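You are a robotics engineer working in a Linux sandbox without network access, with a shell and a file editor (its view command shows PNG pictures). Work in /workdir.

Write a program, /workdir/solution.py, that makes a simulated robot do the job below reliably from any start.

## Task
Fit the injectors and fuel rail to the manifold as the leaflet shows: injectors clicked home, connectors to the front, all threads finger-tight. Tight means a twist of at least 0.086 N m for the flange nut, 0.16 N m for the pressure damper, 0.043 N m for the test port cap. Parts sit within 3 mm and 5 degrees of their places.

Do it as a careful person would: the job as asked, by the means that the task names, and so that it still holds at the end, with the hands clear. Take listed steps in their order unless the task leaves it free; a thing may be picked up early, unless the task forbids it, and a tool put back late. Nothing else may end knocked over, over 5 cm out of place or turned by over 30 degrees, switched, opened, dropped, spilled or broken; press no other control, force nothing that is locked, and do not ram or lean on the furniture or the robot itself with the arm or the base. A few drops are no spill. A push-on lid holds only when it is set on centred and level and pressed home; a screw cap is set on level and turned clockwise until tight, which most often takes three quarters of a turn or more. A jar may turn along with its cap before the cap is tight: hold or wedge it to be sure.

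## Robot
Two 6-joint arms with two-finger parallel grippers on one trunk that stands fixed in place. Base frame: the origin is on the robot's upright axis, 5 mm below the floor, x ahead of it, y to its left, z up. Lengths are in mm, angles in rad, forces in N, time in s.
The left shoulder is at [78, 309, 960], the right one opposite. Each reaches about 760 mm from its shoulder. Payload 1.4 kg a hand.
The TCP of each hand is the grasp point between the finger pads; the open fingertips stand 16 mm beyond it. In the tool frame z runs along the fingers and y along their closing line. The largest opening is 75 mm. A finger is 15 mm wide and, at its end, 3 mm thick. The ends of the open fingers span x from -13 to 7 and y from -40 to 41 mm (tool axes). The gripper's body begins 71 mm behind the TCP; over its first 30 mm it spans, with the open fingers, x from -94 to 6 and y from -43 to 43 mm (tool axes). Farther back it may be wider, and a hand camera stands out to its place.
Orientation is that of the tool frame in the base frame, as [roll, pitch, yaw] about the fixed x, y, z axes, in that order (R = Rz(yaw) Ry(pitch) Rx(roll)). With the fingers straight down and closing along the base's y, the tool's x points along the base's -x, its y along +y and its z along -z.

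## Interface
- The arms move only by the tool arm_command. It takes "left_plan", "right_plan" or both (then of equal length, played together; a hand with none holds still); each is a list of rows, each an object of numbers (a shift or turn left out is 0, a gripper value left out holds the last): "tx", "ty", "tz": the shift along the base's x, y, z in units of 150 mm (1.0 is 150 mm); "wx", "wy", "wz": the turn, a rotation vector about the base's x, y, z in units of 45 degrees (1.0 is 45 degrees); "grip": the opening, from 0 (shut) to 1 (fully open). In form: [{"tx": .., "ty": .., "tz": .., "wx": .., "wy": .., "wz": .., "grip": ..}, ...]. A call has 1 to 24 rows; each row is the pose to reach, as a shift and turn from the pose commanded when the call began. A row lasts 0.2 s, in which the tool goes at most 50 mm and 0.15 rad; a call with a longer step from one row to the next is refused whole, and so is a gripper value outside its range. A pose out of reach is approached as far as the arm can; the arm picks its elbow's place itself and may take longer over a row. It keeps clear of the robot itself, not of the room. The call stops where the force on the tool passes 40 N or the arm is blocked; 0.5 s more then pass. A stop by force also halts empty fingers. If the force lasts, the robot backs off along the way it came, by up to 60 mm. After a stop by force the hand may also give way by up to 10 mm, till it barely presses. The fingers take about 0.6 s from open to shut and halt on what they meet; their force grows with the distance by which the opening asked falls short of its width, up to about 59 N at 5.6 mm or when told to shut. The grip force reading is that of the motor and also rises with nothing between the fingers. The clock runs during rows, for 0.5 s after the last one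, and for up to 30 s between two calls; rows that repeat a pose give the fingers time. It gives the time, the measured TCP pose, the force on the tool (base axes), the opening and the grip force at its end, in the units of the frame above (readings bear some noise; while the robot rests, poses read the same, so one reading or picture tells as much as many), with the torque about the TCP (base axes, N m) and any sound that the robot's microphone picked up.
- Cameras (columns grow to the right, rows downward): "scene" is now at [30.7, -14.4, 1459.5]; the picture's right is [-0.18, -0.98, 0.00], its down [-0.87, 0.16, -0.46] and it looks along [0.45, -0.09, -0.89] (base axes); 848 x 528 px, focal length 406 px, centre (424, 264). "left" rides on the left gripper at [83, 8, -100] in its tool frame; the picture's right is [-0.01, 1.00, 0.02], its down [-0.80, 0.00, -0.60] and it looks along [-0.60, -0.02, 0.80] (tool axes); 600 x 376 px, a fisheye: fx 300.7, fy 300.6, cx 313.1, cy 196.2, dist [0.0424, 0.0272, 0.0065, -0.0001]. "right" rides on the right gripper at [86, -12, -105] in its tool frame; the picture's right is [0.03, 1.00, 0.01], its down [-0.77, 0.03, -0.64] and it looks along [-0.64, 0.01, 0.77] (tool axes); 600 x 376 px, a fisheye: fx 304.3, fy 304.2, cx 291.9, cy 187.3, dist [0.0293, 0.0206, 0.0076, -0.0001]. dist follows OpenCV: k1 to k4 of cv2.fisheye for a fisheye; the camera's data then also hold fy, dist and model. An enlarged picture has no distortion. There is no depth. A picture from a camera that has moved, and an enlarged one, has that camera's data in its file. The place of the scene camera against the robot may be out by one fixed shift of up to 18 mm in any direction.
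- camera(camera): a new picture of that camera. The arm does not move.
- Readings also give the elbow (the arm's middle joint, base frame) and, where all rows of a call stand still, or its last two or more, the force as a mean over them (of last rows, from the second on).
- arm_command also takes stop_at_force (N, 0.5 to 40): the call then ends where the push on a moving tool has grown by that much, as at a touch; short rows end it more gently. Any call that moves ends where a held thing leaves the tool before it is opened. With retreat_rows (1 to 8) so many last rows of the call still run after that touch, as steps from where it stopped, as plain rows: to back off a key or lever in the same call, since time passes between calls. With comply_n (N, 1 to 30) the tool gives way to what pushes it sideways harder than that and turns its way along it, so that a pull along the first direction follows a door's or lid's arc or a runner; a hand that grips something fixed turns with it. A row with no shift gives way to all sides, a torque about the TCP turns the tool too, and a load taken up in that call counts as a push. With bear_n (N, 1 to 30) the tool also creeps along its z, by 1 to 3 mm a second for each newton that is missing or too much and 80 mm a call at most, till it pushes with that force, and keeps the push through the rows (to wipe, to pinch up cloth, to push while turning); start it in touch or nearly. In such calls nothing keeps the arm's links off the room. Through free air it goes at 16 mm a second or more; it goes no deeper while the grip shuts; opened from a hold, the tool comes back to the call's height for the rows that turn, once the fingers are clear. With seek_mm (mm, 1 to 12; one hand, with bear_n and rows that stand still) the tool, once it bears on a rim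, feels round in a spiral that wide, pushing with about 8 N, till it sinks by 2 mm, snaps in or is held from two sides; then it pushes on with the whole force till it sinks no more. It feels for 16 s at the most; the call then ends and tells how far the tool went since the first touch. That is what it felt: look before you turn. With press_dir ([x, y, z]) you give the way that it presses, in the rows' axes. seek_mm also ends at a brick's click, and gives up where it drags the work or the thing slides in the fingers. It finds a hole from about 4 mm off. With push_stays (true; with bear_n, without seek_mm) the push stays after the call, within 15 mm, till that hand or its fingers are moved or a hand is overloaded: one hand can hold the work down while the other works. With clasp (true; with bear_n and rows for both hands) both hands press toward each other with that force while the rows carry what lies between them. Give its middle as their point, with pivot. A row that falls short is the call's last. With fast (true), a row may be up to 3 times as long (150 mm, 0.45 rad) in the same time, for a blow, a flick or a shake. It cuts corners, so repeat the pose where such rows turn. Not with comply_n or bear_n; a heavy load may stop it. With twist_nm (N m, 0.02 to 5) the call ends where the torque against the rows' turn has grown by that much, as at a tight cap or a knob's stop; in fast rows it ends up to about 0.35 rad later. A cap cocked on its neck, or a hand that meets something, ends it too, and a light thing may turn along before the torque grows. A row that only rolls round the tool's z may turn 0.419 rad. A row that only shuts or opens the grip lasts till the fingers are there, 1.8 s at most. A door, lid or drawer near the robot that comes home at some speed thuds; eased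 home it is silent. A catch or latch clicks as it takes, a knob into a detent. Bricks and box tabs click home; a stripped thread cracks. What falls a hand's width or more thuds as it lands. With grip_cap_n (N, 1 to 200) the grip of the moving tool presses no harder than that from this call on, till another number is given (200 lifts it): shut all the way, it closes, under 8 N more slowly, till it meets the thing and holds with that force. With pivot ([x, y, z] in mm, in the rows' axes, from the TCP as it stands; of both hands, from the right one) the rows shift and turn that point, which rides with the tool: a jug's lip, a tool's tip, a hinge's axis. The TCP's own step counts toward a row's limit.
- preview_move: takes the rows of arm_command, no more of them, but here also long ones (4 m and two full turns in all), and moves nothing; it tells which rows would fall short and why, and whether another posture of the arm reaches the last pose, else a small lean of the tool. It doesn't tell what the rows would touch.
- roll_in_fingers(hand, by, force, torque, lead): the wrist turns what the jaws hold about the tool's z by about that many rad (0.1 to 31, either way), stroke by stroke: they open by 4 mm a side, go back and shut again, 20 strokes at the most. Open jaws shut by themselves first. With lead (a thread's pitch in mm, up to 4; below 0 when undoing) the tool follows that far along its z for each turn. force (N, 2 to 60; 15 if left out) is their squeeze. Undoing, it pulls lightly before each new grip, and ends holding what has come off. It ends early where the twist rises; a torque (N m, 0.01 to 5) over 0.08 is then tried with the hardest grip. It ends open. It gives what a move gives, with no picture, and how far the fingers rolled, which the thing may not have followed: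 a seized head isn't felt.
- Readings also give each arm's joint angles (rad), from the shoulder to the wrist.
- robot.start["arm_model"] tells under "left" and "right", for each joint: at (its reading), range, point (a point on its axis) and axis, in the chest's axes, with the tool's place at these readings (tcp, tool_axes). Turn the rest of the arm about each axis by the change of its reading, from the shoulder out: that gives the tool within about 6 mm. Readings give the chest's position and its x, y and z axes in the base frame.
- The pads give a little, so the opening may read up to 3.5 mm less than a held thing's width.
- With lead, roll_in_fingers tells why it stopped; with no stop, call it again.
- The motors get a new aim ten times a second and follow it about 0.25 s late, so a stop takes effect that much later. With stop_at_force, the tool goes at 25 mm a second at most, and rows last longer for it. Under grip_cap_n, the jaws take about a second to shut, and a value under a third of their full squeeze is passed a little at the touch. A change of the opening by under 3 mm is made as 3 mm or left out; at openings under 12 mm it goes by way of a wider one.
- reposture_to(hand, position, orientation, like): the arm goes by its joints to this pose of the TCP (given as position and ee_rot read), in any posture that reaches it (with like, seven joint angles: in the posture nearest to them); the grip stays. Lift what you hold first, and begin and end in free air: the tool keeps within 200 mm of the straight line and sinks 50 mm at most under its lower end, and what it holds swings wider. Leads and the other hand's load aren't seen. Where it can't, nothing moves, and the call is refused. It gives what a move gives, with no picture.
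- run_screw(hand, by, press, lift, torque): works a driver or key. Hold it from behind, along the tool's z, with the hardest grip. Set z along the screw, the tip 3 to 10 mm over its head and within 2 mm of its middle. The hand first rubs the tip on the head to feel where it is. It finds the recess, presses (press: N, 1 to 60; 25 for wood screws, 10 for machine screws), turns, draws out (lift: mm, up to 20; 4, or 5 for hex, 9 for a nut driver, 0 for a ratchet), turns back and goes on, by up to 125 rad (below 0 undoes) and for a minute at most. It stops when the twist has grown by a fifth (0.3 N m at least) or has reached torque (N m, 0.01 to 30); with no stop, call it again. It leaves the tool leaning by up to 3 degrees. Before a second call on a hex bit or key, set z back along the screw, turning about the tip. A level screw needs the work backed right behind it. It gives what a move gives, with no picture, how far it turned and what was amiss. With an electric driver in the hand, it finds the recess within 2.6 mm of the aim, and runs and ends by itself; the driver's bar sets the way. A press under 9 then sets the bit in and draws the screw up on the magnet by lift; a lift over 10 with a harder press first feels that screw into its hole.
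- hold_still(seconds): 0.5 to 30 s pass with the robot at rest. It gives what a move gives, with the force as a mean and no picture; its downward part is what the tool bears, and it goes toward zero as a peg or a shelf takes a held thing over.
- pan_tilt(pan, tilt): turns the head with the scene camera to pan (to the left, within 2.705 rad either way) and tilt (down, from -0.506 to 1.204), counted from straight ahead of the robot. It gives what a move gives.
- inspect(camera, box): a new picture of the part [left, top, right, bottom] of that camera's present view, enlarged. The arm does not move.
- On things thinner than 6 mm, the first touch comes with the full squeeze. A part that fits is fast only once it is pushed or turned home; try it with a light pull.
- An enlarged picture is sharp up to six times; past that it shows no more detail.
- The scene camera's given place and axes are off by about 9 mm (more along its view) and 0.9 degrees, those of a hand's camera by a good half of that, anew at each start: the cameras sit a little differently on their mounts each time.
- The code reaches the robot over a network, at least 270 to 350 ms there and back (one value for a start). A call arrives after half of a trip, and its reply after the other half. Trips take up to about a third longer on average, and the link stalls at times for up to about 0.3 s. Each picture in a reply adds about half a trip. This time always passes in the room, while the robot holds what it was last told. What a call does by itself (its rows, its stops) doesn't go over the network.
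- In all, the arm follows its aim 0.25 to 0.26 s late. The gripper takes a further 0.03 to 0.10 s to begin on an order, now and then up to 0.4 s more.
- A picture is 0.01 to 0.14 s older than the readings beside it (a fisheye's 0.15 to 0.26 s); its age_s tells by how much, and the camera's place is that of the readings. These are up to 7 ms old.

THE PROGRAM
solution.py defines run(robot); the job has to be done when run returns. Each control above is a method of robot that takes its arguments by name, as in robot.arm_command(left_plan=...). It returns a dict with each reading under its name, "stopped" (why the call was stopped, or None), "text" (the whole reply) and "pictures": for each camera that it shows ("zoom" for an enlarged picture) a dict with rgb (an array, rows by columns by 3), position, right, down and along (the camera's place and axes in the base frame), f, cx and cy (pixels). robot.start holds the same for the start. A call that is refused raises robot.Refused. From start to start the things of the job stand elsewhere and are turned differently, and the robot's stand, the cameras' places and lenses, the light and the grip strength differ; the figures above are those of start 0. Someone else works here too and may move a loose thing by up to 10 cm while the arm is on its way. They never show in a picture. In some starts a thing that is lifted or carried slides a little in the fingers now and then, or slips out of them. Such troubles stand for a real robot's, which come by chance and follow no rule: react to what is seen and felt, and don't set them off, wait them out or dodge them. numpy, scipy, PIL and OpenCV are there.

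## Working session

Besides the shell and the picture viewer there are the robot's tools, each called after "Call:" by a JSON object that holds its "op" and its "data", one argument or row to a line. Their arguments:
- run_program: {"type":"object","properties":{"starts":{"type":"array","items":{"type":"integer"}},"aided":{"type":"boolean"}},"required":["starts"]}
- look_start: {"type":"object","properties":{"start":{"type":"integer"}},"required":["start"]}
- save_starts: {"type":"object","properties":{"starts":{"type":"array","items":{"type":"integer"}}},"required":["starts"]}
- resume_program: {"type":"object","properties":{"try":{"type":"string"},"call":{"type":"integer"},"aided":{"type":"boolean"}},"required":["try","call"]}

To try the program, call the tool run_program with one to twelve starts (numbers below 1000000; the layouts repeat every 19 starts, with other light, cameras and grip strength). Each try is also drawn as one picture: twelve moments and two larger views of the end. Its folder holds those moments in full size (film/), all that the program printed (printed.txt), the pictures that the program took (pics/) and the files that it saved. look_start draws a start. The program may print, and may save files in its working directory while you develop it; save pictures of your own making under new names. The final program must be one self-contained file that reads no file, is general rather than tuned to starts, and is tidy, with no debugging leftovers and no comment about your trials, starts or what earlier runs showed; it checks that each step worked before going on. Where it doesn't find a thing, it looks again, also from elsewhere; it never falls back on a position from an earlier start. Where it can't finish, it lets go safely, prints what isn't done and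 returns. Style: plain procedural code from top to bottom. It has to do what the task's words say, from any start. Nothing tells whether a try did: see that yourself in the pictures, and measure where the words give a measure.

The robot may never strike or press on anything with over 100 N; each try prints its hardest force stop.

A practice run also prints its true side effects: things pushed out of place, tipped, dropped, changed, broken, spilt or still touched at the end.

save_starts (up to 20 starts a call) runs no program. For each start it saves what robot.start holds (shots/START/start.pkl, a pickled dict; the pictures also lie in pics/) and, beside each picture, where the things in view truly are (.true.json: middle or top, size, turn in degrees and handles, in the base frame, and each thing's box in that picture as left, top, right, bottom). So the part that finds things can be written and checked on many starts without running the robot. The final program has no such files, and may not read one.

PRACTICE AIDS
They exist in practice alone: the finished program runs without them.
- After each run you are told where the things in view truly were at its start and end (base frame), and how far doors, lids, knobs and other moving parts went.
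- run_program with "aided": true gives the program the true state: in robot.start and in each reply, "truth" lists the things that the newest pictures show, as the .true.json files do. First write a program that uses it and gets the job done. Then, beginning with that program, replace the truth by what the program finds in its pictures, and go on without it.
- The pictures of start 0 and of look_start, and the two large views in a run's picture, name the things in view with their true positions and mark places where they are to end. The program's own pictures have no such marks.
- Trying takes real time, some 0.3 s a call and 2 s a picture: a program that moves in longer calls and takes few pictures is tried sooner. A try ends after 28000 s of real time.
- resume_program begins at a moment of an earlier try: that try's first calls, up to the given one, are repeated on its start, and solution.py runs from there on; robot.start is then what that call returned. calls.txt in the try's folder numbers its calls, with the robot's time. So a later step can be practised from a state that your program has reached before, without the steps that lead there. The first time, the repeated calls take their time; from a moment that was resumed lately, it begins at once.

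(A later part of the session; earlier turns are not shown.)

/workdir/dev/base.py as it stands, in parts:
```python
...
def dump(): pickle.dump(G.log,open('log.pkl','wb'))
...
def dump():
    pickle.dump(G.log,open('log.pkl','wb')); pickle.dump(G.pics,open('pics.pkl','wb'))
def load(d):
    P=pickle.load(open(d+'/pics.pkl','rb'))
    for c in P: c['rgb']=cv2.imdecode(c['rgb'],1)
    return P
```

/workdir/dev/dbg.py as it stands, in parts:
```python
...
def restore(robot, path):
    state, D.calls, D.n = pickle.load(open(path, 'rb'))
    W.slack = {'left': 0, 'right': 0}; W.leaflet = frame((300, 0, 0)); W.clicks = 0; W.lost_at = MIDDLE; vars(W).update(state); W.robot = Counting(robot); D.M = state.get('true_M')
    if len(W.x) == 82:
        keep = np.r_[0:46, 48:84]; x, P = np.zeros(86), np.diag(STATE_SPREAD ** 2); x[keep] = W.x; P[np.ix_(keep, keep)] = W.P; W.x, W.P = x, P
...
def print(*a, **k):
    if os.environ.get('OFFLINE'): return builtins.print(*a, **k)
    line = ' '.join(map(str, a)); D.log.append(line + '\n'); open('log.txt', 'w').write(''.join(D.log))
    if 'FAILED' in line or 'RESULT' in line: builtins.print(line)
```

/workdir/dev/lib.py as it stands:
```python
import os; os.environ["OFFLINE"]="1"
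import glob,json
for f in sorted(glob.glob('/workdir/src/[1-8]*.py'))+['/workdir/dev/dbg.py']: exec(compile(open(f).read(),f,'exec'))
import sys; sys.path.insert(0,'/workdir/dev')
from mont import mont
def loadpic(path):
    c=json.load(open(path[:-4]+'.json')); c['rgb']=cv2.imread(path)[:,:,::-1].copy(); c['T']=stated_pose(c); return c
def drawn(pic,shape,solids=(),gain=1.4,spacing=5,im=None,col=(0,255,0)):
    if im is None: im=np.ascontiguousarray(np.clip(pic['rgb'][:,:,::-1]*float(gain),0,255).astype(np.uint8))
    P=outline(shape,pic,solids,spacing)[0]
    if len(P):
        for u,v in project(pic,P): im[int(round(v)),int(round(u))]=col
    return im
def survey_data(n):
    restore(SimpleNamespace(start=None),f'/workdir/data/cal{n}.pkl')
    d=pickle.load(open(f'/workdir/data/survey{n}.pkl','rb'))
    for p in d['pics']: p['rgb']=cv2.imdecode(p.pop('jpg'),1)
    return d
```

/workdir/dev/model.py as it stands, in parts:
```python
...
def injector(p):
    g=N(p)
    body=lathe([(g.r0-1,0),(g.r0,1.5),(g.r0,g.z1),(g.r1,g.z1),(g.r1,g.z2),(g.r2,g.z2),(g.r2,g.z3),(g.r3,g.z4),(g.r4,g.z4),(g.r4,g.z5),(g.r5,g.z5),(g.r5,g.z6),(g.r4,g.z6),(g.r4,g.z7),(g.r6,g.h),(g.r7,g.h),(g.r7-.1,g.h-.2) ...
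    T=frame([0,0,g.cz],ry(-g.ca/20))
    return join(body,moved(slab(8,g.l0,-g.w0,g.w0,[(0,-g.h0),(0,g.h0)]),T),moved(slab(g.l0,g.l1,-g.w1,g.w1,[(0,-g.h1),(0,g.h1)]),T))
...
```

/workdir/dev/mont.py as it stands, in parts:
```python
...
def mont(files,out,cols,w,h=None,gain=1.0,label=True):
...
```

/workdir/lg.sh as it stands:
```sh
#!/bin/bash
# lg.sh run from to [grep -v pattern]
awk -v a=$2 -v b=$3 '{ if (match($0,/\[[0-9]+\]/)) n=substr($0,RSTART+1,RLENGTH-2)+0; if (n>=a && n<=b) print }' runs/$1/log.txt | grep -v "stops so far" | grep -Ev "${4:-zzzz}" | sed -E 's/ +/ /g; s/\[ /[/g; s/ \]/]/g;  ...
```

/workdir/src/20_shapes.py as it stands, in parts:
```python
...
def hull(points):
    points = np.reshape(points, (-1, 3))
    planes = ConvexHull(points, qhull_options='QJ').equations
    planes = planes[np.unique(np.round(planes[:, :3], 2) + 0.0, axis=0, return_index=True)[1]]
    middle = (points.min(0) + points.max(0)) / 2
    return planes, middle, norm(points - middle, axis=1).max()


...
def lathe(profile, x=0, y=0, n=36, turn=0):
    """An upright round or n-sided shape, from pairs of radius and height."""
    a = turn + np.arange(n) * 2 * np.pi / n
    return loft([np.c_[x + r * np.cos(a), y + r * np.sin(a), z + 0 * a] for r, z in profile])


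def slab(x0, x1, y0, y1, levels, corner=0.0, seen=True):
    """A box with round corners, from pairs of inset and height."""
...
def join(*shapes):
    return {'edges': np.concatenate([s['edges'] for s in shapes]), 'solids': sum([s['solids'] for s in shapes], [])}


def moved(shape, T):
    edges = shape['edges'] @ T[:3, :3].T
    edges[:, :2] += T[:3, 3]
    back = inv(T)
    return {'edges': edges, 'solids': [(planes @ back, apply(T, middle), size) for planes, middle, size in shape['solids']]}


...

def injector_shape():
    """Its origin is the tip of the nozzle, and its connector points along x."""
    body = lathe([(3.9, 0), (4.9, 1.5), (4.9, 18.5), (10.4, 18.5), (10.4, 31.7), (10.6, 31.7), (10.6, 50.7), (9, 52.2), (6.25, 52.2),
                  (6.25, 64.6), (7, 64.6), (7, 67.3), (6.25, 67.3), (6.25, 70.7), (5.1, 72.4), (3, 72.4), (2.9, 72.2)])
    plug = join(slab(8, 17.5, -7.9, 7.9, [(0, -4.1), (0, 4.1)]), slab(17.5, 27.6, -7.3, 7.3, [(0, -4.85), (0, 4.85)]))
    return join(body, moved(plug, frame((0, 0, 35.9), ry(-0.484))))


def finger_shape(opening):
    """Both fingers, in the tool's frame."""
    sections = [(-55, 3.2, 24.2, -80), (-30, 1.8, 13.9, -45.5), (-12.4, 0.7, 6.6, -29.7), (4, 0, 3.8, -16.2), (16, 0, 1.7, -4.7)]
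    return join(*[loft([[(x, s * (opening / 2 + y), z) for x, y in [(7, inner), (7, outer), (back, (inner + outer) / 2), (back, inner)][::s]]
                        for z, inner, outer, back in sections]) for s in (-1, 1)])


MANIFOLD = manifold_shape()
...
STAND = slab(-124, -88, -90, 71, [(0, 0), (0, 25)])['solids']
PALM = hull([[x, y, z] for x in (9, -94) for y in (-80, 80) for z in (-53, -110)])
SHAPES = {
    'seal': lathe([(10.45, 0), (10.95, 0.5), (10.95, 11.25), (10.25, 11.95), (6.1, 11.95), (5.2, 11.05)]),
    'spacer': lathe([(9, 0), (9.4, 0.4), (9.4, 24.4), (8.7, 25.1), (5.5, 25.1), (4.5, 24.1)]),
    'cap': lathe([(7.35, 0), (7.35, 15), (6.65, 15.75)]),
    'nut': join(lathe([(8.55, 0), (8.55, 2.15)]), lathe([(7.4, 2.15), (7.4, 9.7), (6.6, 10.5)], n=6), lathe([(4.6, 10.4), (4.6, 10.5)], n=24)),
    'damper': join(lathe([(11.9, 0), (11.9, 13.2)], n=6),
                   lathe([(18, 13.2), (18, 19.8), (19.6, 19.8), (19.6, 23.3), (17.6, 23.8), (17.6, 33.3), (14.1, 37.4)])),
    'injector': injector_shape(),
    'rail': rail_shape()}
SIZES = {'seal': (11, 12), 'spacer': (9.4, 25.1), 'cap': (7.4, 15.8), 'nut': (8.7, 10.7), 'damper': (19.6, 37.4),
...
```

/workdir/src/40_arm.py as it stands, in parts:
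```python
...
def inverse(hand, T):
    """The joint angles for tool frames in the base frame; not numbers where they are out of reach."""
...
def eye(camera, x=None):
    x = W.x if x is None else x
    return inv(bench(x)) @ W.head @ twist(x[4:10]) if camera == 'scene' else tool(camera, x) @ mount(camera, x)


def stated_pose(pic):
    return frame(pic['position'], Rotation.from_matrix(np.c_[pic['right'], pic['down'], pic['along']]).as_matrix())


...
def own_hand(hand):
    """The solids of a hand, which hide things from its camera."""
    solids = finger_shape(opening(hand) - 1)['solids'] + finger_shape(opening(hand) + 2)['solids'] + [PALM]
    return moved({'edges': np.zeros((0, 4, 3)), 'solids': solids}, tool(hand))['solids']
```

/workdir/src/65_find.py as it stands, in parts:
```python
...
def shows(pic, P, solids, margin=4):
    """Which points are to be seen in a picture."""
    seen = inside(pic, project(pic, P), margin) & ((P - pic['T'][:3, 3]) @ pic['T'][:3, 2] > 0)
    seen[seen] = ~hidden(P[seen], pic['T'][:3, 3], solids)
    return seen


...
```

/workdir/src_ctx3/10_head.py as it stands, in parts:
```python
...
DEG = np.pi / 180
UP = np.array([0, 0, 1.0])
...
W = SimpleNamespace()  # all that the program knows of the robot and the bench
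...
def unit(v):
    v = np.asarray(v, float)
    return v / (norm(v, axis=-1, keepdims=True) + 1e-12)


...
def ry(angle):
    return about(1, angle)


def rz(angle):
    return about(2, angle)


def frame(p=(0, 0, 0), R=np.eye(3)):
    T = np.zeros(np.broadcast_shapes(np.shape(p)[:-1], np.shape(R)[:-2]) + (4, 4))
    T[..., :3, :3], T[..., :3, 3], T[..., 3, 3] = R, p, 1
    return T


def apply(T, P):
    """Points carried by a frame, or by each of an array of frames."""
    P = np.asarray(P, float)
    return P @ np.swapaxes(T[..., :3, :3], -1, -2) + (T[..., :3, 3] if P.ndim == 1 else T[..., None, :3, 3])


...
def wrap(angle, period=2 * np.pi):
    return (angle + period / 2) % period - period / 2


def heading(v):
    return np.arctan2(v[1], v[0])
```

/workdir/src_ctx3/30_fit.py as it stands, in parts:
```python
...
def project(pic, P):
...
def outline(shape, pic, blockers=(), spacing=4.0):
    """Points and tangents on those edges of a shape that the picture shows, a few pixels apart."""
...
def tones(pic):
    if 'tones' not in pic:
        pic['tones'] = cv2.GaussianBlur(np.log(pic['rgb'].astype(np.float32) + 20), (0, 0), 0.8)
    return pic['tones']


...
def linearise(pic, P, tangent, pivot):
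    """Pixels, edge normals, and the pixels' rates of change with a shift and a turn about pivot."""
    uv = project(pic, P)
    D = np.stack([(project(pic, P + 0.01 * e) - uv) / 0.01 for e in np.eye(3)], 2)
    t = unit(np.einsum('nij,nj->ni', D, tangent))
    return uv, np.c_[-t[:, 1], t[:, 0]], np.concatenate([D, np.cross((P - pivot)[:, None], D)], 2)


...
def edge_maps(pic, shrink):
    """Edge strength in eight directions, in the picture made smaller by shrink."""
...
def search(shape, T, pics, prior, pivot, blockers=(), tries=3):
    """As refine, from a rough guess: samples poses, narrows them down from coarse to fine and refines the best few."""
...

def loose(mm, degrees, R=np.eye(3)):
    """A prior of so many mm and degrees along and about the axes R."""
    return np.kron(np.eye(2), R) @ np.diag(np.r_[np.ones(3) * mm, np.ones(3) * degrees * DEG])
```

```bash
cd /workdir && ./lg.sh 035_start4 305 470 "hover|bear" | head -70; ls runs/035_start4/*injector*
```

```text
 [305] locate seal o53 q=0.6 n=469 [-0.5 0.4 0.9 -0.6 0.5 0.] [-0.5 -131.5 48.5]
[305] CHECK seal [-0.5 -131.5 48.5] tilt [0.5 0.6] yaw -90.3 TRUE [-0.2 -131.3] foot 48 yaw -112
[305] CHECKPOINT 04 real 408
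[305] PLAN injector [-49.7 245.8 5.0] -> [0. 132. 40.3] left cost 0.0 width 27 tilts 0 0 az -51 70 final real 418
 [310] locate injector o54 q=0.4 n=621 [0.3 -1.2 0.1 -0.0 0.0 -5.9] [-49.3 244.6 5.1]
 [313] locate injector o55 q=0.4 n=607 [-0.6 -0.9 0.2 0.2 0.0 -0.2] [-49.9 243.7 5.3]
[314] shut pad [-49.7 243.8 64.2] F [1.0 -0.8 1.7] w 12.2 g 52.9
 [318] held injector o56 q=0.44/0.4 n=533 [-0.4 -0.2 -0.5 0.0 -0.4 -0.5] w 12.3 
 [321] held injector o57 q=0.42/0.4 n=534 [0.0 0.0 -0.0 -0.0 0.0 1.2] w 12.2 
[324] text: heard: snap
 [329] locate injector o58 q=0.4 n=615 [-0.1 0.7 0.5 0.1 0.2 1.3] [-0.1 132.7 40.8]
[329] CHECK injector [-0.1 132.7 40.8] tilt [0.2 -0.1] yaw -179.8 TRUE [-5.6 125.6] foot 40 yaw -33
[329] CHECKPOINT 05 real 455
[329] PLAN injector [42.1 245.6 5.0] -> [0. 44. 40.3] left cost 0.0 width 27 tilts 8 8 az -85 -20 final real 459
 [333] locate injector o59 q=0.5 n=557 [0.3 -1.8 -0.1 -0.0 -0.1 0.9] [42.4 243.7 4.9]
 [338] locate injector o60 q=0.5 n=558 [0.1 0.1 0.4 0.1 0.0 -2.0] [42.5 243.9 5.3]
[339] shut pad [43.6 243.1 65.9] F [-1.5 0.2 -0.3] w 12.2 g 53.4
 [343] held injector o61 q=0.57/0.5 n=485 [-0.3 -0.6 -0.2 0.0 -0.2 -2.0] w 12.2 
 [349] held injector o62 q=0.55/0.5 n=491 [0.1 0.0 0.0 -0.0 0.2 0.0] w 12.2 
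 [352] held injector o63 q=0.56/0.5 n=489 [0.0 0.0 0.0 -0.0 0.0 -0.0] w 12.2 
 [355] held injector o64 q=0.56/0.5 n=493 [-0. 0.0 0. -0.0 0. 0.0] w 12.2 
[358] text: heard: snap
 [363] locate injector o65 q=0.5 n=556 [1.2 -0.0 -0.0 0.1 0.4 0.3] [1.2 43.9 40.2]
[363] CHECK injector [1.2 43.9 40.2] tilt [0.4 -0.1] yaw -179.8 TRUE [-9.2 44.5] foot 40 yaw -89
[363] CHECKPOINT 06 real 504
[363] PLAN injector [-3.8 245.6 5.0] -> [0. -44. 40.3] left cost 0.1 width 27 tilts 8 8 az -258 -140 final real 507
 [366] locate injector o66 q=0.4 n=623 [-0.7 -0.0 -0.2 -0.0 -0.1 6.4] [-4.5 245.6 4.7]
[366] PLAN injector [-4.5 245.6 4.7] -> [0. -44. 40.3] left cost 0.1 width 27 tilts 8 8 az -51 60 final real 516
 [369] locate injector o67 q=0.4 n=611 [1.2 -0.6 0.2 0.3 0.2 5.8] [-3.3 244.9 4.9]
 [372] locate injector o68 q=0.4 n=619 [-0.1 -0.1 -0.1 -0.0 0.0 5.2] [-3.5 244.7 4.7]
[373] shut pad [-2.4 244.5 64.6] F [-2.4 0.2 0.9] w 12.2 g 53.0
 [377] held injector o69 q=0.50/0.5 n=539 [0.3 -0.3 -0.2 1.0 0.2 -6.3] w 12.2 
 [383] held injector o70 q=0.57/0.5 n=532 [-0.0 -0.0 -0.0 1.6 -0.0 -11.1] w 12.2 
 [389] held injector o71 q=0.59/0.5 n=529 [0.0 0.0 -0.1 -0.0 -0.0 -0.0] w 12.2 
 [393] held injector o72 q=0.57/0.5 n=530 [-0.0 0.0 -0.0 -0.0 -0. -0.0] w 12.2 
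[396] text: heard: snap
 [401] locate injector o73 q=0.5 n=614 [0.5 0.5 0.0 -0.0 0.1 0.2] [0.5 -43.4 40.3]
[401] CHECK injector [0.5 -43.4 40.3] tilt [0.1 0.0] yaw -179.0 TRUE [-8.7 -43.4] foot 40 yaw -89
[401] CHECKPOINT 07 real 560
[401] PLAN injector [88.0 245.3 5.] -> [0. -132. 40.3] left cost 0.8 width 27 tilts 16 16 az 80 -160 final real 562
 [404] locate injector o74 q=0.5 n=636 [-0.6 0.1 -0.5 0.5 0.0 5.8] [87.3 245.5 4.4]
 [408] locate injector o75 q=0.5 n=584 [0.2 1.9 -0.2 -0.0 -0.0 -0.9] [87.5 247.5 4.2]
[410] shut pad [88.1 247.4 64.9] F [-1.8 -1.0 0.1] w 12.2 g 52.9
Trouble: no free way for the arm
[411] TROUBLE no free way for the arm ['fit_part:1499', 'bring:1461', 'set_down:1407', 'travel:803', 'swing_to:787', 'route:781']
 [414] held injector o76 q=0.61/0.6 n=442 [0.0 -0.1 -0.2 -0.2 0.1 0.6] w 12.2 
 [419] held injector o77 q=0.59/0.6 n=434 [-0.0 -0.0 -0.1 -0.1 -0.0 0.5] w 12.2 
 [425] held injector o78 q=0.60/0.6 n=444 [0.0 0.0 0.0 -0.3 0.0 1.1] w 12.2 
 [431] locate injector o79 q=0.5 n=594 [-0.1 0.3 -1.2 0.3 0.4 -0.9] [87.8 245.3 3.7]
[431] CHECK injector [87.8 245.3 3.7] tilt [0.4 -0.3] yaw 77.9 TRUE [83.1 253.2] foot 5 yaw -150
[431] PLAN injector [87.8 245.3 3.7] -> [0. -132. 40.3] left cost 0.5 width 27 tilts 16 16 az -262 -160 final real 596
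 [434] locate injector o80 q=0.5 n=613 [0.0 0.3 0.0 -0.0 0.1 -9.4] [87.9 245.6 3.8]
[434] PLAN injector [87.9 245.6 3.8] -> [0. -132. 40.3] left cost 0.6 width 27 tilts 16 16 az 88 -160 final real 602
 [437] locate injector o81 q=0.5 n=613 [0.2 -0.1 -0.1 -0.0 -0.0 1.0] [88.1 245.5 3.7]
 [443] locate injector o82 q=0.5 n=565 [0.0 -0.0 0.0 0.0 0.0 -2.4] [88.2 245.4 3.7]
[444] shut pad [88.6 245.0 64.0] F [2.7 -0.1 1.2] w 12.2 g 53.1
 [449] held injector o83 q=0.61/0.6 n=423 [0.3 -0.0 -0.3 -0.3 0.3 0.6] w 12.2 
 [451] learn q=0.5 n=1187 |x|=4.7 [-1.7 -2.0 0.0 -0.1 0.0 -0.1] sd [0.1 0.1 0.2] 
 [452] held injector o84 q=0.62/0.6 n=426 [-0.0 -0.1 -0.1 0. -0.0 0.2] w 12.2 
 [458] held injector o85 q=0.62/0.6 n=435 [0.0 0.0 -0.1 -0.1 -0.0 0.5] w 12.2 
[461] text: heard: snap
 [466] locate injector o86 q=0.5 n=623 [-0.3 -0.2 0.0 0.1 -0.0 -0.5] [-0.3 -132.2 40.3]
[466] CHECK injector [-0.3 -132.2 40.3] tilt [-0.0 -0.1] yaw 178.7 TRUE [-5.1 -137.4] foot 40 yaw -38
[466] CHECKPOINT 08 real 643
[466] PLAN spacer [203.3 -153.8 0.0] -> [38. 88. 103.4] right cost 0.7 width 30 tilts 36 36 az 20 50 final real 647
runs/035_start4/o054_locate_injector.jpg
runs/035_start4/o055_locate_injector.jpg
runs/035_start4/o056_held_injector.jpg
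runs/035_start4/o057_held_injector.jpg
runs/035_start4/o058_locate_injector.jpg
runs/035_start4/o059_locate_injector.jpg
runs/035_start4/o060_locate_injector.jpg
runs/035_start4/o061_held_injector.jpg
runs/035_start4/o062_held_injector.jpg
runs/035_start4/o063_held_injector.jpg
runs/035_start4/o064_held_injector.jpg
runs/035_start4/o065_locate_injector.jpg
runs/035_start4/o066_locate_injector.jpg
runs/035_start4/o067_locate_injector.jpg
runs/035_start4/o068_locate_injector.jpg
runs/035_start4/o069_held_injector.jpg
runs/035_start4/o070_held_injector.jpg
runs/035_start4/o071_held_injector.jpg
runs/035_start4/o072_held_injector.jpg
runs/035_start4/o073_locate_injector.jpg
runs/035_start4/o074_locate_injector.jpg
runs/035_start4/o075_locate_injector.jpg
runs/035_start4/o076_held_injector.jpg
runs/035_start4/o077_held_injector.jpg
runs/035_start4/o078_held_injector.jpg
runs/035_start4/o079_locate_injector.jpg
runs/035_start4/o080_locate_injector.jpg
runs/035_start4/o081_locate_injector.jpg
runs/035_start4/o082_locate_injector.jpg
runs/035_start4/o083_held_injector.jpg
runs/035_start4/o084_held_injector.jpg
runs/035_start4/o085_held_injector.jpg
runs/035_start4/o086_locate_injector.jpg
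```

```bash
cd /workdir && cat dev/mont.py && python dev/mont.py 6 1800 1.0 $(ls runs/035_start4/*injector* | head -30)
```

```text
import sys,cv2,numpy as np
def mont(files,out,cols,w,h=None,gain=1.0,label=True):
    ims=[cv2.imread(f) if isinstance(f,str) else f for f in files]
    h=h or int(max(i.shape[0]*w/i.shape[1] for i in ims))
    W=np.zeros((h*((len(ims)+cols-1)//cols),w*cols,3),np.uint8)
    for k,i in enumerate(ims):
        s=min(w/i.shape[1],h/i.shape[0]); i=cv2.resize(i,None,fx=s,fy=s,interpolation=cv2.INTER_AREA)[:h,:w]
        i=np.clip(i.astype(float)*gain,0,255).astype(np.uint8)
        if label and isinstance(files[k],str): cv2.putText(i,files[k].split('/')[-1][:-4],(3,12),0,.42,(0,255,255),1)
        W[k//cols*h:k//cols*h+i.shape[0],k%cols*w:k%cols*w+i.shape[1]]=i
    cv2.imwrite(out,W)
if __name__=='__main__':
    mont(sys.argv[4:],'/workdir/pics/v.png',int(sys.argv[1]),int(sys.argv[2]),gain=float(sys.argv[3]))
```

View /workdir/pics/v.png

```bash
cd /workdir && python dev/mont.py 5 340 1.0 runs/035_start4/o05[4-9]* runs/035_start4/o06[1569]* runs/035_start4/o07[46]* runs/035_start4/o08[236]*
```

```text
(no output)
```

View /workdir/pics/v.png

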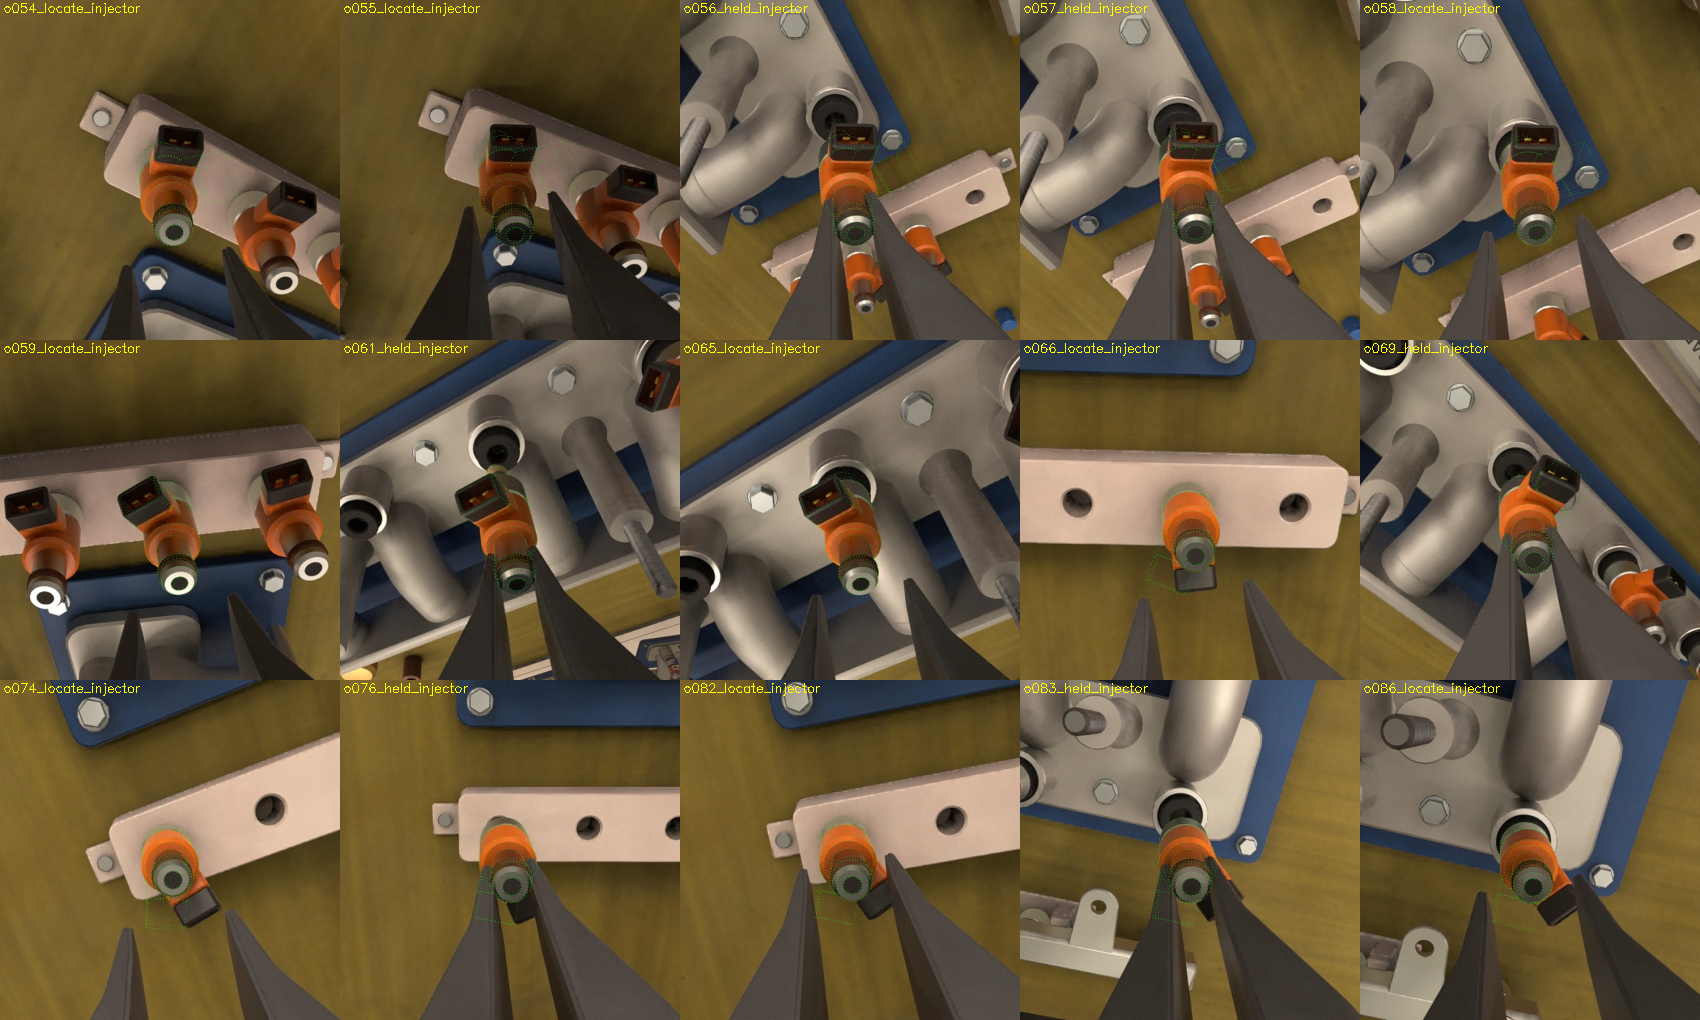

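```bash
cd /workdir && grep -E "RESULT|CHECKPOINT" runs/035_start4/log.txt | cut -c1-200; head -30 runs/035_start4/calls.txt | cut -c1-150; python - <<'E'
import re,collections
L=open('/workdir/runs/035_start4/calls.txt').read().split('\n')
print(L[500:510])
E
```

```text
[68] CHECKPOINT 00 real 88
[103] CHECKPOINT 01 real 144
[158] CHECKPOINT 02 real 215
[210] CHECKPOINT 03 real 292
[305] CHECKPOINT 04 real 408
[329] CHECKPOINT 05 real 455
[363] CHECKPOINT 06 real 504
[401] CHECKPOINT 07 real 560
[466] CHECKPOINT 08 real 643
[501] CHECKPOINT 09 real 691
[530] CHECKPOINT 10 real 731
[555] CHECKPOINT 11 real 769
[686] CHECKPOINT 12 real 1030
[836] CHECKPOINT 13 real 1280
[912] CHECKPOINT 14 real 1518
[996] CHECKPOINT end real 1715
[996] RESULT real 1715 cpu 159 robot 1791.4 troubles ['274: the seal does not sit right', '411: no free way for the arm']
1 2.7 s arm_command
2 5.6 s arm_command
3 5.9 s camera
4 6.7 s inspect
5 8.8 s arm_command
6 9.2 s inspect
7 10.8 s arm_command
8 11.1 s inspect
9 12.7 s arm_command
10 13.0 s inspect
11 18.3 s arm_command
12 18.6 s camera
13 22.5 s arm_command
14 22.9 s camera
15 28.9 s arm_command
16 30.3 s arm_command
17 30.7 s camera
18 33.0 s arm_command
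19 33.5 s camera
20 39.6 s arm_command
21 41.1 s arm_command
22 41.4 s camera
23 43.4 s arm_command
24 43.7 s inspect
25 45.3 s arm_command
26 45.7 s inspect
27 47.2 s arm_command
28 47.5 s inspect
29 53.5 s arm_command
30 55.1 s arm_command
['501 795.5 s inspect', '502 798.7 s arm_command', '503 802.7 s arm_command', '504 803.0 s camera', '505 803.7 s inspect', '506 805.8 s arm_command', '507 806.9 s arm_command', '508 808.0 s arm_command', '509 809.2 s arm_command', '510 810.2 s arm_command']
```

```bash
cd /workdir && for d in runs/021_* runs/022_*; do echo $d $(stat -c '%y' $d/calls.txt | cut -c12-19) $(grep -h RESULT $d/log.txt $d/printed.txt 2>/dev/null | head -1 | cut -c1-80) $(ls -tr --time-style=+%T -l $d/*.pkl 2>/dev/null | awk '{print $6}' | tr '\n' ' '); done; ps aux --sort=-%cpu | head -5; nproc
```

```text
runs/021_start1 00:00:00 05:06:37 05:06:37
runs/021_start2 00:00:00 05:07:01 05:07:01
runs/021_start3 00:00:00 05:07:13 05:07:13
runs/021_start4 00:00:00 05:07:07 05:07:07
runs/021_start5 00:00:00 05:06:58 05:06:58
runs/021_start6 00:00:00 05:06:57 05:06:57
runs/021_start7 00:00:00 05:07:19 05:07:19
runs/021_start8 00:00:00 05:07:28 05:07:28
runs/021_start9 00:00:00 05:07:17 05:07:17
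runs/022_start10 00:00:00 05:09:39 05:09:39
runs/022_start11 00:00:00 05:09:09 05:09:09
runs/022_start12 00:00:00 05:09:23 05:09:23
runs/022_start13 00:00:00 05:09:11 05:09:11
runs/022_start14 00:00:00 05:09:31 05:09:31
runs/022_start15 00:00:00 05:09:12 05:09:12
runs/022_start16 00:00:00 05:09:05 05:09:05
runs/022_start17 00:00:00 05:09:17 05:09:17
runs/022_start18 00:00:00 05:09:31 05:09:31
USER       PID %CPU %MEM    VSZ   RSS TTY      STAT START   TIME COMMAND
root         1  0.4  0.3  65072 13212 ?        S<Ll 07:05   0:29 /process_api --firecracker-init --addr 0.0.0.0:2024 --max-ws-buffer-size 32768 --block-local-connections --log-vsock-port 5002 --control-vsock-port 5001 --listen-vsock-port 2024 --tcp-readiness-only --auth-required
root       448  0.2  0.0      0     0 ?        I    07:05   0:20 [kdamond.0]
root      2664  0.0  0.0      0     0 ?        I    08:59   0:00 [kworker/1:2-mm_percpu_wq]
2
```

```bash
cd /workdir; ./lg.sh 035_start4 68 305 "hover|held|learn|locate" | cut -c1-170 | head -70
```

```text
 [68] identify spacer o10 score=0.5 q=0.5 share=1.0 [131.2 -75.2 -0.1] axis [0. -0. 1.]
[68] bench [405.6 41.8 743.8] -0.9 sd [4.9 3.5 3.0] true [417.5 43.2 743.] -1.0
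[68] left off [-0.0 0.5 -0.5 0.4 -1.1 -2.4] slope [0.2 -0. -0. -0.0 -0.0 -0.0] sag [0. 0.4 1.3 4.1 3.6 1.9] mount [-6.5 -2.0 3.9 -0.1 0.4 -0.0] foot [-7.7 1.0 1.8 0.3 -0.
[68] right off [0.1 0.0 -0.2 3.2 1.0 0.8] slope [0.1 0.0 -0.2 0.0 0.0 0.0] sag [0. 0.3 1.6 3.8 3.4 2.0] mount [-3.1 -2.0 -6.6 0.3 -0.8 0.2] foot [2.1 -1.4 -1.3 -0.3 -0.1 
[68] HANDS ['left', 'right']
[68] seal [19.3 -231.4 0.0] 0 TRUE [21.5 -230.9] foot 0 yaw -22
[68] seal [38.8 -307.1 0.0] 0 TRUE [40.8 -306.6] foot 0 yaw 110
[68] seal [-43.5 -365.6 0.0] 0 TRUE [-41.1 -365.0] foot 0 yaw 145
[68] seal [185.5 262.9 0.0] 0 TRUE [184.9 264.9] foot 0 yaw -88
[68] injector [-49.7 245.8 5.0] 0 TRUE [-54.9 252.7] foot 5 yaw -160
[68] injector [-3.8 245.6 5.0] 0 TRUE [-6.9 253.6] foot 5 yaw -172
[68] injector [42.1 245.6 5.0] 0 TRUE [36.0 253.3] foot 5 yaw -154
[68] injector [88.0 245.3 5.] 0 TRUE [84.0 254.2] foot 5 yaw -168
[68] spacer [203.3 -153.8 0.0] 0 TRUE [205.2 -152.7] foot 0 yaw -71
[68] spacer [131.2 -75.2 -0.1] 0 TRUE [131.8 -74.] foot 0 yaw -6
[68] rail [-106.2 -9.9 5.] 0 TRUE [-86.6 5.2] foot 5 yaw -90
[68] nut [144.3 452.9 0.0] 0 TRUE [142.5 455.2] foot 0 yaw 117
[68] nut [-63.0 428.7 0.0] 0 TRUE [-65. 429.6] foot 0 yaw -110
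[68] cap [-33.7 411.2 0.1] 0 TRUE [-35.6 412.1] foot 0 yaw -154
[68] damper [149.9 -176.8 -0.2] 0 TRUE [151.5 -175.6] foot 0 yaw -77
[68] CHECKPOINT 00 real 88
[68] PLAN seal [185.5 262.9 0.0] -> [0. 132. 47.4] left cost 0.5 width 33 tilts 20 20 az 0 20 final real 91
[80] shut pad [185.9 262.4 9.1] F [4.1 0.9 1.4] w 19.0 g 15.9
[97] bear 8 {} pad [-0.1 132.8 61.0] F [-1.4 0.1 10.1] w 18.8 g 15.7 part [-0.0 132.8 50.4] axis [-0.0 -0.0]
[98] text: the left tool went since the first touch: [0.1, -0.1, -3.5]
[98] bear 9 {'seek_mm': 3} pad [0.3 133.0 57.6] F [-1.4 -0.9 11.1] w 18.8 g 16.1 part [-0.1 133.1 47.0] axis [2.5 -0.2]
[99] bear 1 {} pad [0.5 132.8 58.1] F [-0.5 0.1 7.8] w 18.8 g 16.1 part [0.0 132.8 47.5] axis [2.4 -0.0]
[103] CHECK seal [-0.2 131.8 48.4] tilt [-0.6 0.2] yaw 19.6 TRUE [-0.8 132.7] foot 48 yaw -68
[103] CHECKPOINT 01 real 144
[103] PLAN seal [38.8 -307.1 0.0] -> [0. 44. 47.4] right cost 0.4 width 33 tilts 16 16 az 0 50 final real 147
[113] shut pad [39.9 -304.7 10.5] F [0.2 0.7 0.] w 19.0 g 15.7
[142] bear 8 {} pad [-0.3 44.8 58.2] F [-1. 0.0 8.2] w 18.8 g 15.9 part [-1.1 44.6 47.2] axis [-0.1 -0.2]
[143] bear 1 {} pad [-0.2 45.1 59.2] F [0.6 1.6 5.2] w 18.8 g 15.8 part [-1.0 44.9 48.2] axis [-0.1 -0.2]
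[147] CHECK seal [-0.5 44.0 49.7] tilt [0.3 2.4] yaw 49.6 TRUE [-1.2 45.6] foot 49 yaw 160
[153] bear 12 {} pad [-0.0 43.6 60.0] F [0.5 0.1 11.5] w 13.9 g 0.0
[158] CHECK seal [-0.7 43.6 48.3] tilt [0.0 -0.1] yaw 49.7 TRUE [-0.2 44.7] foot 48 yaw 160
[158] CHECKPOINT 02 real 215
[158] PLAN seal [-43.5 -365.6 0.0] -> [0. -44. 47.4] right cost 0.3 width 33 tilts 0 0 az -80 -230 final real 217
[166] shut pad [-41.8 -364.7 9.9] F [-0.3 -0.7 2.3] w 19.0 g 15.9
[187] bear 8 {} pad [1.7 -45.3 58.3] F [-0.1 4.2 7.6] w 18.8 g 15.2 part [1.2 -44.7 49.4] axis [-0.7 -0.0]
[188] text: the right tool went since the first touch: [0.0, -0.1, -1.3]
[188] bear 9 {'seek_mm': 3} pad [2.0 -46.5 56.5] F [-3.0 5.1 12.2] w 18.8 g 15.4 part [1.1 -45.8 47.7] axis [1.8 -0.9]
[189] bear 1 {} pad [2.2 -46.1 58.2] F [-5.3 1.6 1.8] w 18.8 g 15.9 part [1.3 -45.4 49.4] axis [1.8 -1.2]
[193] CHECK seal [0.5 -44.8 50.7] tilt [-3.7 5.8] yaw -149.8 TRUE [0.2 -43.2] foot 48 yaw -5
[197] bear 12 {} pad [1.0 -45.5 61.7] F [-2.6 0.1 12.6] w 13.9 g 0.1
[202] CHECK seal [0.9 -44.9 50.8] tilt [-6.2 3.8] yaw -149.4 TRUE [0.2 -43.2] foot 48 yaw -5
[205] bear 12 {} pad [0.6 -45.9 60.9] F [-0.1 2.5 10.8] w 13.9 g 0.0
[210] CHECK seal [0.4 -44.5 48.7] tilt [0.1 -0.1] yaw -149.6 TRUE [0.2 -43.2] foot 48 yaw -5
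[210] CHECKPOINT 03 real 292
[210] PLAN seal [19.3 -231.4 0.0] -> [0. -132. 47.4] right cost 0.3 width 33 tilts 0 0 az -80 -20 final real 294
[221] shut pad [20.3 -230.2 9.8] F [-1.6 -0.7 0.3] w 19.4 g 14.5
[247] bear 8 {} pad [-0.8 -131.5 58.1] F [-1.1 -0.0 7.9] w 18.8 g 15.9 part [-0.2 -131.7 48.5] axis [0.3 -0.3]
[248] bear 1 {} pad [-0.4 -131.6 59.0] F [1.0 0.7 3.8] w 18.8 g 16.4 part [0.1 -131.8 49.4] axis [0.1 -0.2]
[252] CHECK seal [1.3 -132.1 50.7] tilt [-9.5 4.6] yaw 59.1 TRUE [0.8 -131.3] foot 47 yaw 38
[258] bear 12 {} pad [0.4 -131.5 62.4] F [0.9 -0.7 13.8] w 13.9 g 0.1
[263] CHECK seal [0.7 -131.8 50.6] tilt [-7.3 2.5] yaw 59.2 TRUE [0.8 -131.3] foot 48 yaw 37
[269] bear 12 {} pad [-1.0 -130.5 62.3] F [2.4 0.7 12.1] w 13.7 g 0.1
[274] CHECK seal [0.3 -131.6 50.0] tilt [-5.4 2.0] yaw 59.1 TRUE [-0.2 -131.3] foot 48 yaw 37
Trouble: the seal does not sit right
[274] TROUBLE the seal does not sit right ['fit_part:1508']
[274] PLAN seal [0.3 -131.6 50.0] -> [0. -132. 47.4] right cost 0.3 width 33 tilts 4 8 az -231 -20 final real 367
[281] shut pad [-1.2 -131.5 59.1] F [0.0 -0.4 1.5] w 18.8 g 15.6
[300] bear 8 {} pad [0.8 -131.4 56.2] F [0.7 0.7 7.1] w 18.8 g 16.1 part [-0.2 -130.7 47.1] axis [-0.1 -0.2]
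[301] bear 1 {} pad [1.0 -131.3 56.6] F [-1.7 -0.4 2.1] w 18.8 g 15.6 part [-0.0 -130.6 47.5] axis [-0.1 -0.2]
[305] CHECK seal [-0.5 -131.5 48.5] tilt [0.5 0.6] yaw -90.3 TRUE [-0.2 -131.3] foot 48 yaw -112
[305] CHECKPOINT 04 real 408
[305] PLAN injector [-49.7 245.8 5.0] -> [0. 132. 40.3] left cost 0.0 width 27 tilts 0 0 az -51 70 final real 418
```

```bash
cd /workdir && ls runs/035_start4/pics | sed -n 200,215p; cat runs/035_start4/pics/311_zoom.json 2>/dev/null | head -30; ls runs/035_start4/pics | wc -l; ls shots | head -30; cat shots/2/pics/*scene*.true.json | head -c 1200
```

```text
244_zoom.png
248_right.json
248_right.png
249_zoom.json
249_zoom.png
255_zoom.json
255_zoom.png
259_right.json
259_right.png
260_zoom.json
260_zoom.png
262_right.json
262_right.png
263_zoom.json
263_zoom.png
269_right.json
596
0
1
10
1002
11
12
13
14
15
16
17
18
19
2
21
27
28
3
32
33
34
4
40
47
5
6
7
8
9
{"time_s": 0.0, "things": [{"name": "injector seal", "centre": [504.0, 194.0, 738.0], "size": [22.0, 22.0, 12.0], "yaw": 0.0, "tilt": 0, "foot_top_z": [732.0, 744.0], "box": [242, 262, 254, 273]}, {"name": "injector seal", "centre": [323.0, -443.0, 738.0], "size": [22.0, 22.0, 12.0], "yaw": -85.0, "tilt": 0, "foot_top_z": [732.0, 744.0], "box": [534, 228, 545, 238]}, {"name": "injector seal", "centre": [317.0, -249.0, 738.0], "size": [22.0, 22.0, 12.0], "yaw": -5.0, "tilt": 0, "foot_top_z": [732.0, 744.0], "box": [461, 260, 471, 271]}, {"name": "injector seal", "centre": [697.0, 116.0, 738.0], "size": [22.0, 22.0, 12.0], "yaw": -57.0, "tilt": 0, "foot_top_z": [732.0, 744.0], "box": [259, 187, 270, 197]}, {"name": "fuel rail", "centre": [398.0, -132.0, 760.0], "size": [347.0, 61.0, 47.0], "yaw": -97.0, "tilt": 0, "foot_top_z": [737.0, 784.0], "box": [325, 224, 482, 280]}, {"name":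 "rail spacer", "centre": [362.0, -502.0, 744.0], "size": [19.0, 19.0, 25.0], "yaw": 119.0, "tilt": 0, "foot_top_z": [732.0, 757.0], "box": [547, 204, 559, 217]}, {"name": "rail spacer", "centre": [493.0, -368.0, 744.0], "size": [19.0, 19.0, 25.0], "yaw": 19.0, "tilt": 0, "foot_top_z": [732.0, 757.0]}, {"na
```

```bash
cd /workdir && cp -r src src_ctx4 && cat > dev/y1.py <<'E'
exec(open('/workdir/dev/lib.py').read())
import re
def zooms(run):
    calls=[int(l.split()[0]) for l in open(f'/workdir/runs/{run}/calls.txt') if 'inspect' in l]
    files=sorted(glob.glob(f'/workdir/runs/{run}/pics/*_zoom.png'),key=lambda f:int(f.split('/')[-1].split('_')[0]))
    return dict(zip(calls,files))
def set_hand(hand,pic,width):
    T=stated_pose(pic)@inv(W.mounts[hand]); q=inverse(hand,T)
    W.reading[hand+'_position'],W.reading[hand+'_ee_rot']=T[:3,3],Rotation.from_matrix(T[:3,:3]).as_euler('xyz')
    W.reading[hand+'_joint angles']=np.insert(q,2,0); W.reading[hand+'_gripper_width']=width
if __name__=='__main__':
  data=[]
  for run in ('035_start3','035_start4'):
    Z=zooms(run); restore(SimpleNamespace(start=None),f'/workdir/runs/{run}/ck_04.pkl')
    for l in open(f'/workdir/runs/{run}/log.txt'):
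        m=re.search(r'PLAN injector.*\] (left|right)',l)
        if m: hand=m[1]
        m=re.search(r'\[(\d+)\] locate injector.*\] \[(.*)\]',l)
        if m:
            pic=loadpic(Z[int(m[1])]); set_hand(hand,pic,27); pic['T']=eye(hand)
            p=np.array(m[2].split(),float); solids=own_hand(hand)+MANIFOLD['solids']
            fit=search(SHAPES['injector'],frame(p),[pic],loose((3,3,1),(1,1,.01)),p+UP*36,solids)
            print(run,m[1],round(fit.quality,2),fit.T[:3,3]-p)
            data.append(({k:v for k,v in pic.items() if isinstance(k,str) and k!='tones'},fit.T,solids))
  pickle.dump(data,open('/workdir/data/plugs.pkl','wb'))
E
python dev/y1.py 2>&1 | tail -40
```

```text
035_start3 555 0.48 [-0.7   0.63  0.14]
035_start3 558 0.46 [-0.43  0.21  0.08]
035_start3 592 0.46 [-0.37 -0.61  0.19]
035_start3 595 0.48 [-0.47 -0.84 -0.14]
035_start3 599 0.5 [-0.38 -0.43 -0.03]
035_start3 638 0.51 [-0.33  0.23 -0.11]
035_start3 641 0.44 [-0.54 -0.54  0.47]
035_start3 644 0.42 [-0.56 -1.95  0.42]
035_start3 663 0.5 [ 0.09 -0.36 -0.18]
035_start3 666 0.47 [-1.66  0.9   0.44]
035_start3 671 0.42 [-1.22  0.05  0.4 ]
035_start3 710 0.49 [-0.9  -1.64 -0.05]
035_start4 310 0.44 [ 0.59 -0.02  0.17]
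035_start4 313 0.43 [ 0.57 -0.33  0.23]
035_start4 329 0.43 [ 0.47 -1.36  0.14]
035_start4 333 0.43 [-0.26 -0.39  0.2 ]
035_start4 338 0.42 [0.05 0.04 0.32]
035_start4 363 0.52 [ 0.66 -1.    0.35]
035_start4 366 0.43 [ 0.35  0.7  -0.35]
035_start4 369 0.43 [-0.9  -1.58  0.31]
035_start4 372 0.49 [-0.45 -0.1   0.01]
035_start4 401 0.5 [-1.03 -2.22  0.26]
035_start4 404 0.49 [-0.29 -1.53 -0.36]
035_start4 408 0.48 [ 0.07 -1.05 -0.11]
035_start4 431 0.47 [0.98 1.23 0.11]
035_start4 434 0.5 [ 0.77  0.64 -0.04]
035_start4 437 0.5 [-0.05 -1.36 -0.02]
035_start4 443 0.49 [-0.03  0.74  0.2 ]
035_start4 466 0.46 [-0.36 -1.13  0.3 ]
```

```bash
cd /workdir && python - <<'E'
import re
p='/workdir/src/20_shapes.py'; s=open(p).read()
old=s[s.index('def injector_shape():'):s.index('def finger_shape')]
s=s.replace(old,'')
s=s.replace("""PALM = hull(""","""# An injector has its origin at the tip of its nozzle, and its connector points along x.
PLUG_FRAME = frame((0, 0, 35.9), ry(-0.484))
PLUG = moved(join(slab(8, 17.5, -7.9, 7.9, [(0, -4.1), (0, 4.1)]), slab(17.5, 27.6, -7.3, 7.3, [(0, -4.85), (0, 4.85)])), PLUG_FRAME)
PALM = hull(""")
s=s.replace("""    'injector': injector_shape(),
""","""    'injector': join(PLUG, lathe([(3.9, 0), (4.9, 1.5), (4.9, 18.5), (10.4, 18.5), (10.4, 31.7), (10.6, 31.7), (10.6, 50.7), (9, 52.2), (6.25, 52.2),
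                                  (6.25, 64.6), (7, 64.6), (7, 67.3), (6.25, 67.3), (6.25, 70.7), (5.1, 72.4), (3, 72.4), (2.9, 72.2)])),
""")
open(p,'w').write(s)
p='/workdir/src/30_fit.py'; s=open(p).read()
s=s.replace('''def loose(mm, degrees''','''def in_line(solids, eye, point, radius):
    """Those solids that may hide something within a radius of a point."""
    def apart(middle):
        along = np.clip((middle - point) @ unit(eye - point), 0, norm(eye - point))
        return norm(middle - point - along * unit(eye - point))
    return [solid for solid in solids if apart(solid[1]) < solid[2] + radius]


def plug_turn(T, pic, blockers):
    """The turn about its axis that takes the connector of an injector at T to where the picture has its edges and its black hood."""
    eye, middle = pic['T'][:3, 3], apply(T, UP * 45)
    scale, blockers = pic['f'] / norm(middle - eye), in_line(blockers, eye, middle, 32)
    shrink = max(1, round(scale / 2))
    maps, turns, scores = edge_maps(pic, shrink), np.arange(-180, 180, 3) * DEG, []
    hood = apply(PLUG_FRAME, [(x, y, z) for x in (19, 22.5, 26) for y in (-6, -2, 2, 6) for z in (-3, 3)])
    for turn in turns:
        pose = T @ frame(R=rz(turn))
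        shape = moved({**SHAPES['injector'], 'edges': PLUG['edges']}, pose)
        P, tangent = outline(shape, pic, blockers, scale)
        uv, normal, _ = linearise(pic, P, tangent, middle)
        u, v = np.minimum((uv + 0.5) / shrink, np.array(maps.shape[:0:-1]) - 1).astype(int).T
        edges = (maps[np.round(heading(normal.T) * 8 / np.pi).astype(int) % 8, v, u] - 0.03).sum()
        P = apply(pose, hood)
        u, v = project(pic, P[shows(pic, P, blockers + shape['solids'][2:])]).round().astype(int).T
        black = np.clip((4.45 - tones(pic)[v, u].max(-1)) / 0.2, -1, 1).sum()
        scores.append((edges, black))
    return np.array(scores)


def loose(mm, degrees''')
open(p,'w').write(s)
E
cat > dev/y2.py <<'E'
exec(open('/workdir/dev/lib.py').read())
data=pickle.load(open('/workdir/data/plugs.pkl','rb')); ims=[]
turns=np.arange(-180,180,3)
for pic,T,solids in data:
    t=time.time(); S=plug_turn(T,pic,solids); dt=time.time()-t
    tot=S[:,0]+0.25*S[:,1]
    def second(v): return v[abs(wrap(turns-turns[v.argmax()],360))>20].max()
    print(f'{dt:.2f}s edges {turns[S[:,0].argmax()]} {S[:,0].max():.1f}/{second(S[:,0]):.1f} black {turns[S[:,1].argmax()]} {S[:,1].max():.1f}/{second(S[:,1]):.1f} tot {turns[tot.argmax()]} {tot.max():.1f}/{second(tot):.1f}')
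    im=drawn(pic,moved(PLUG,T@frame(R=rz(turns[tot.argmax()]*DEG))),solids,spacing=1); ims.append(im[100:-100,100:-100])
mont(ims,'/workdir/pics/v.png',8,200)
E
python dev/y2.py
```

```text
0.20s edges 96 21.0/6.8 black 102 9.4/3.9 tot 96 23.1/2.1
0.22s edges 99 19.7/6.6 black 99 10.1/7.0 tot 99 22.2/5.2
0.24s edges -90 17.2/9.6 black -90 12.0/0.8 tot -90 20.2/9.2
0.18s edges 117 42.6/8.3 black 114 23.9/15.5 tot 117 48.3/11.6
0.21s edges 117 44.6/11.8 black 114 23.5/13.7 tot 117 50.4/12.0
0.25s edges -180 44.9/14.6 black -180 24.0/6.2 tot -180 50.9/13.6
0.18s edges 111 42.2/16.2 black 108 17.8/4.4 tot 111 46.5/16.0
0.20s edges 111 43.2/9.1 black 108 20.9/14.4 tot 111 48.0/9.4
0.23s edges -180 42.1/13.6 black -180 21.0/19.7 tot -180 47.3/13.8
0.21s edges 105 13.4/8.8 black 105 3.2/-4.9 tot 105 14.2/3.8
0.26s edges 102 14.6/11.5 black 105 4.9/0.0 tot 102 15.6/5.5
0.21s edges -69 15.1/9.6 black -84 3.5/0.8 tot -69 15.9/7.4
0.18s edges 111 51.5/14.5 black 105 23.8/9.8 tot 111 57.4/8.7
0.22s edges 111 48.1/11.1 black 105 24.0/10.3 tot 111 54.1/12.8
0.24s edges -123 38.7/12.1 black -126 24.0/16.6 tot -123 44.7/15.3
0.17s edges 114 45.1/12.5 black 117 24.0/22.0 tot 114 51.1/11.8
0.21s edges 117 44.9/14.0 black 117 23.8/15.2 tot 117 50.8/14.7
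0.24s edges -180 40.6/12.3 black 177 23.8/21.7 tot -180 46.5/16.2
0.18s edges 96 31.1/7.7 black 45 16.1/15.7 tot 96 34.1/6.7
0.19s edges 96 48.1/9.5 black 93 24.0/16.0 tot 96 54.1/11.4
0.22s edges 99 47.2/10.0 black 93 24.0/18.6 tot 99 53.2/11.8
0.25s edges -180 46.2/7.9 black -180 24.0/10.0 tot -180 52.2/9.5
0.19s edges 102 38.3/9.4 black 105 20.2/12.6 tot 102 42.2/7.4
0.22s edges 102 33.0/13.1 black 105 21.5/12.3 tot 102 38.3/7.2
0.22s edges 120 35.2/9.4 black 123 23.9/16.8 tot 120 40.3/9.8
0.19s edges 120 40.6/9.8 black 123 22.6/17.2 tot 120 45.4/9.2
0.19s edges 120 38.6/8.7 black 114 23.4/18.4 tot 120 43.9/9.6
0.22s edges 117 18.5/10.5 black 114 20.8/12.6 tot 117 23.5/9.4
0.26s edges -129 23.7/14.4 black -132 23.7/12.0 tot -129 29.2/13.4
```

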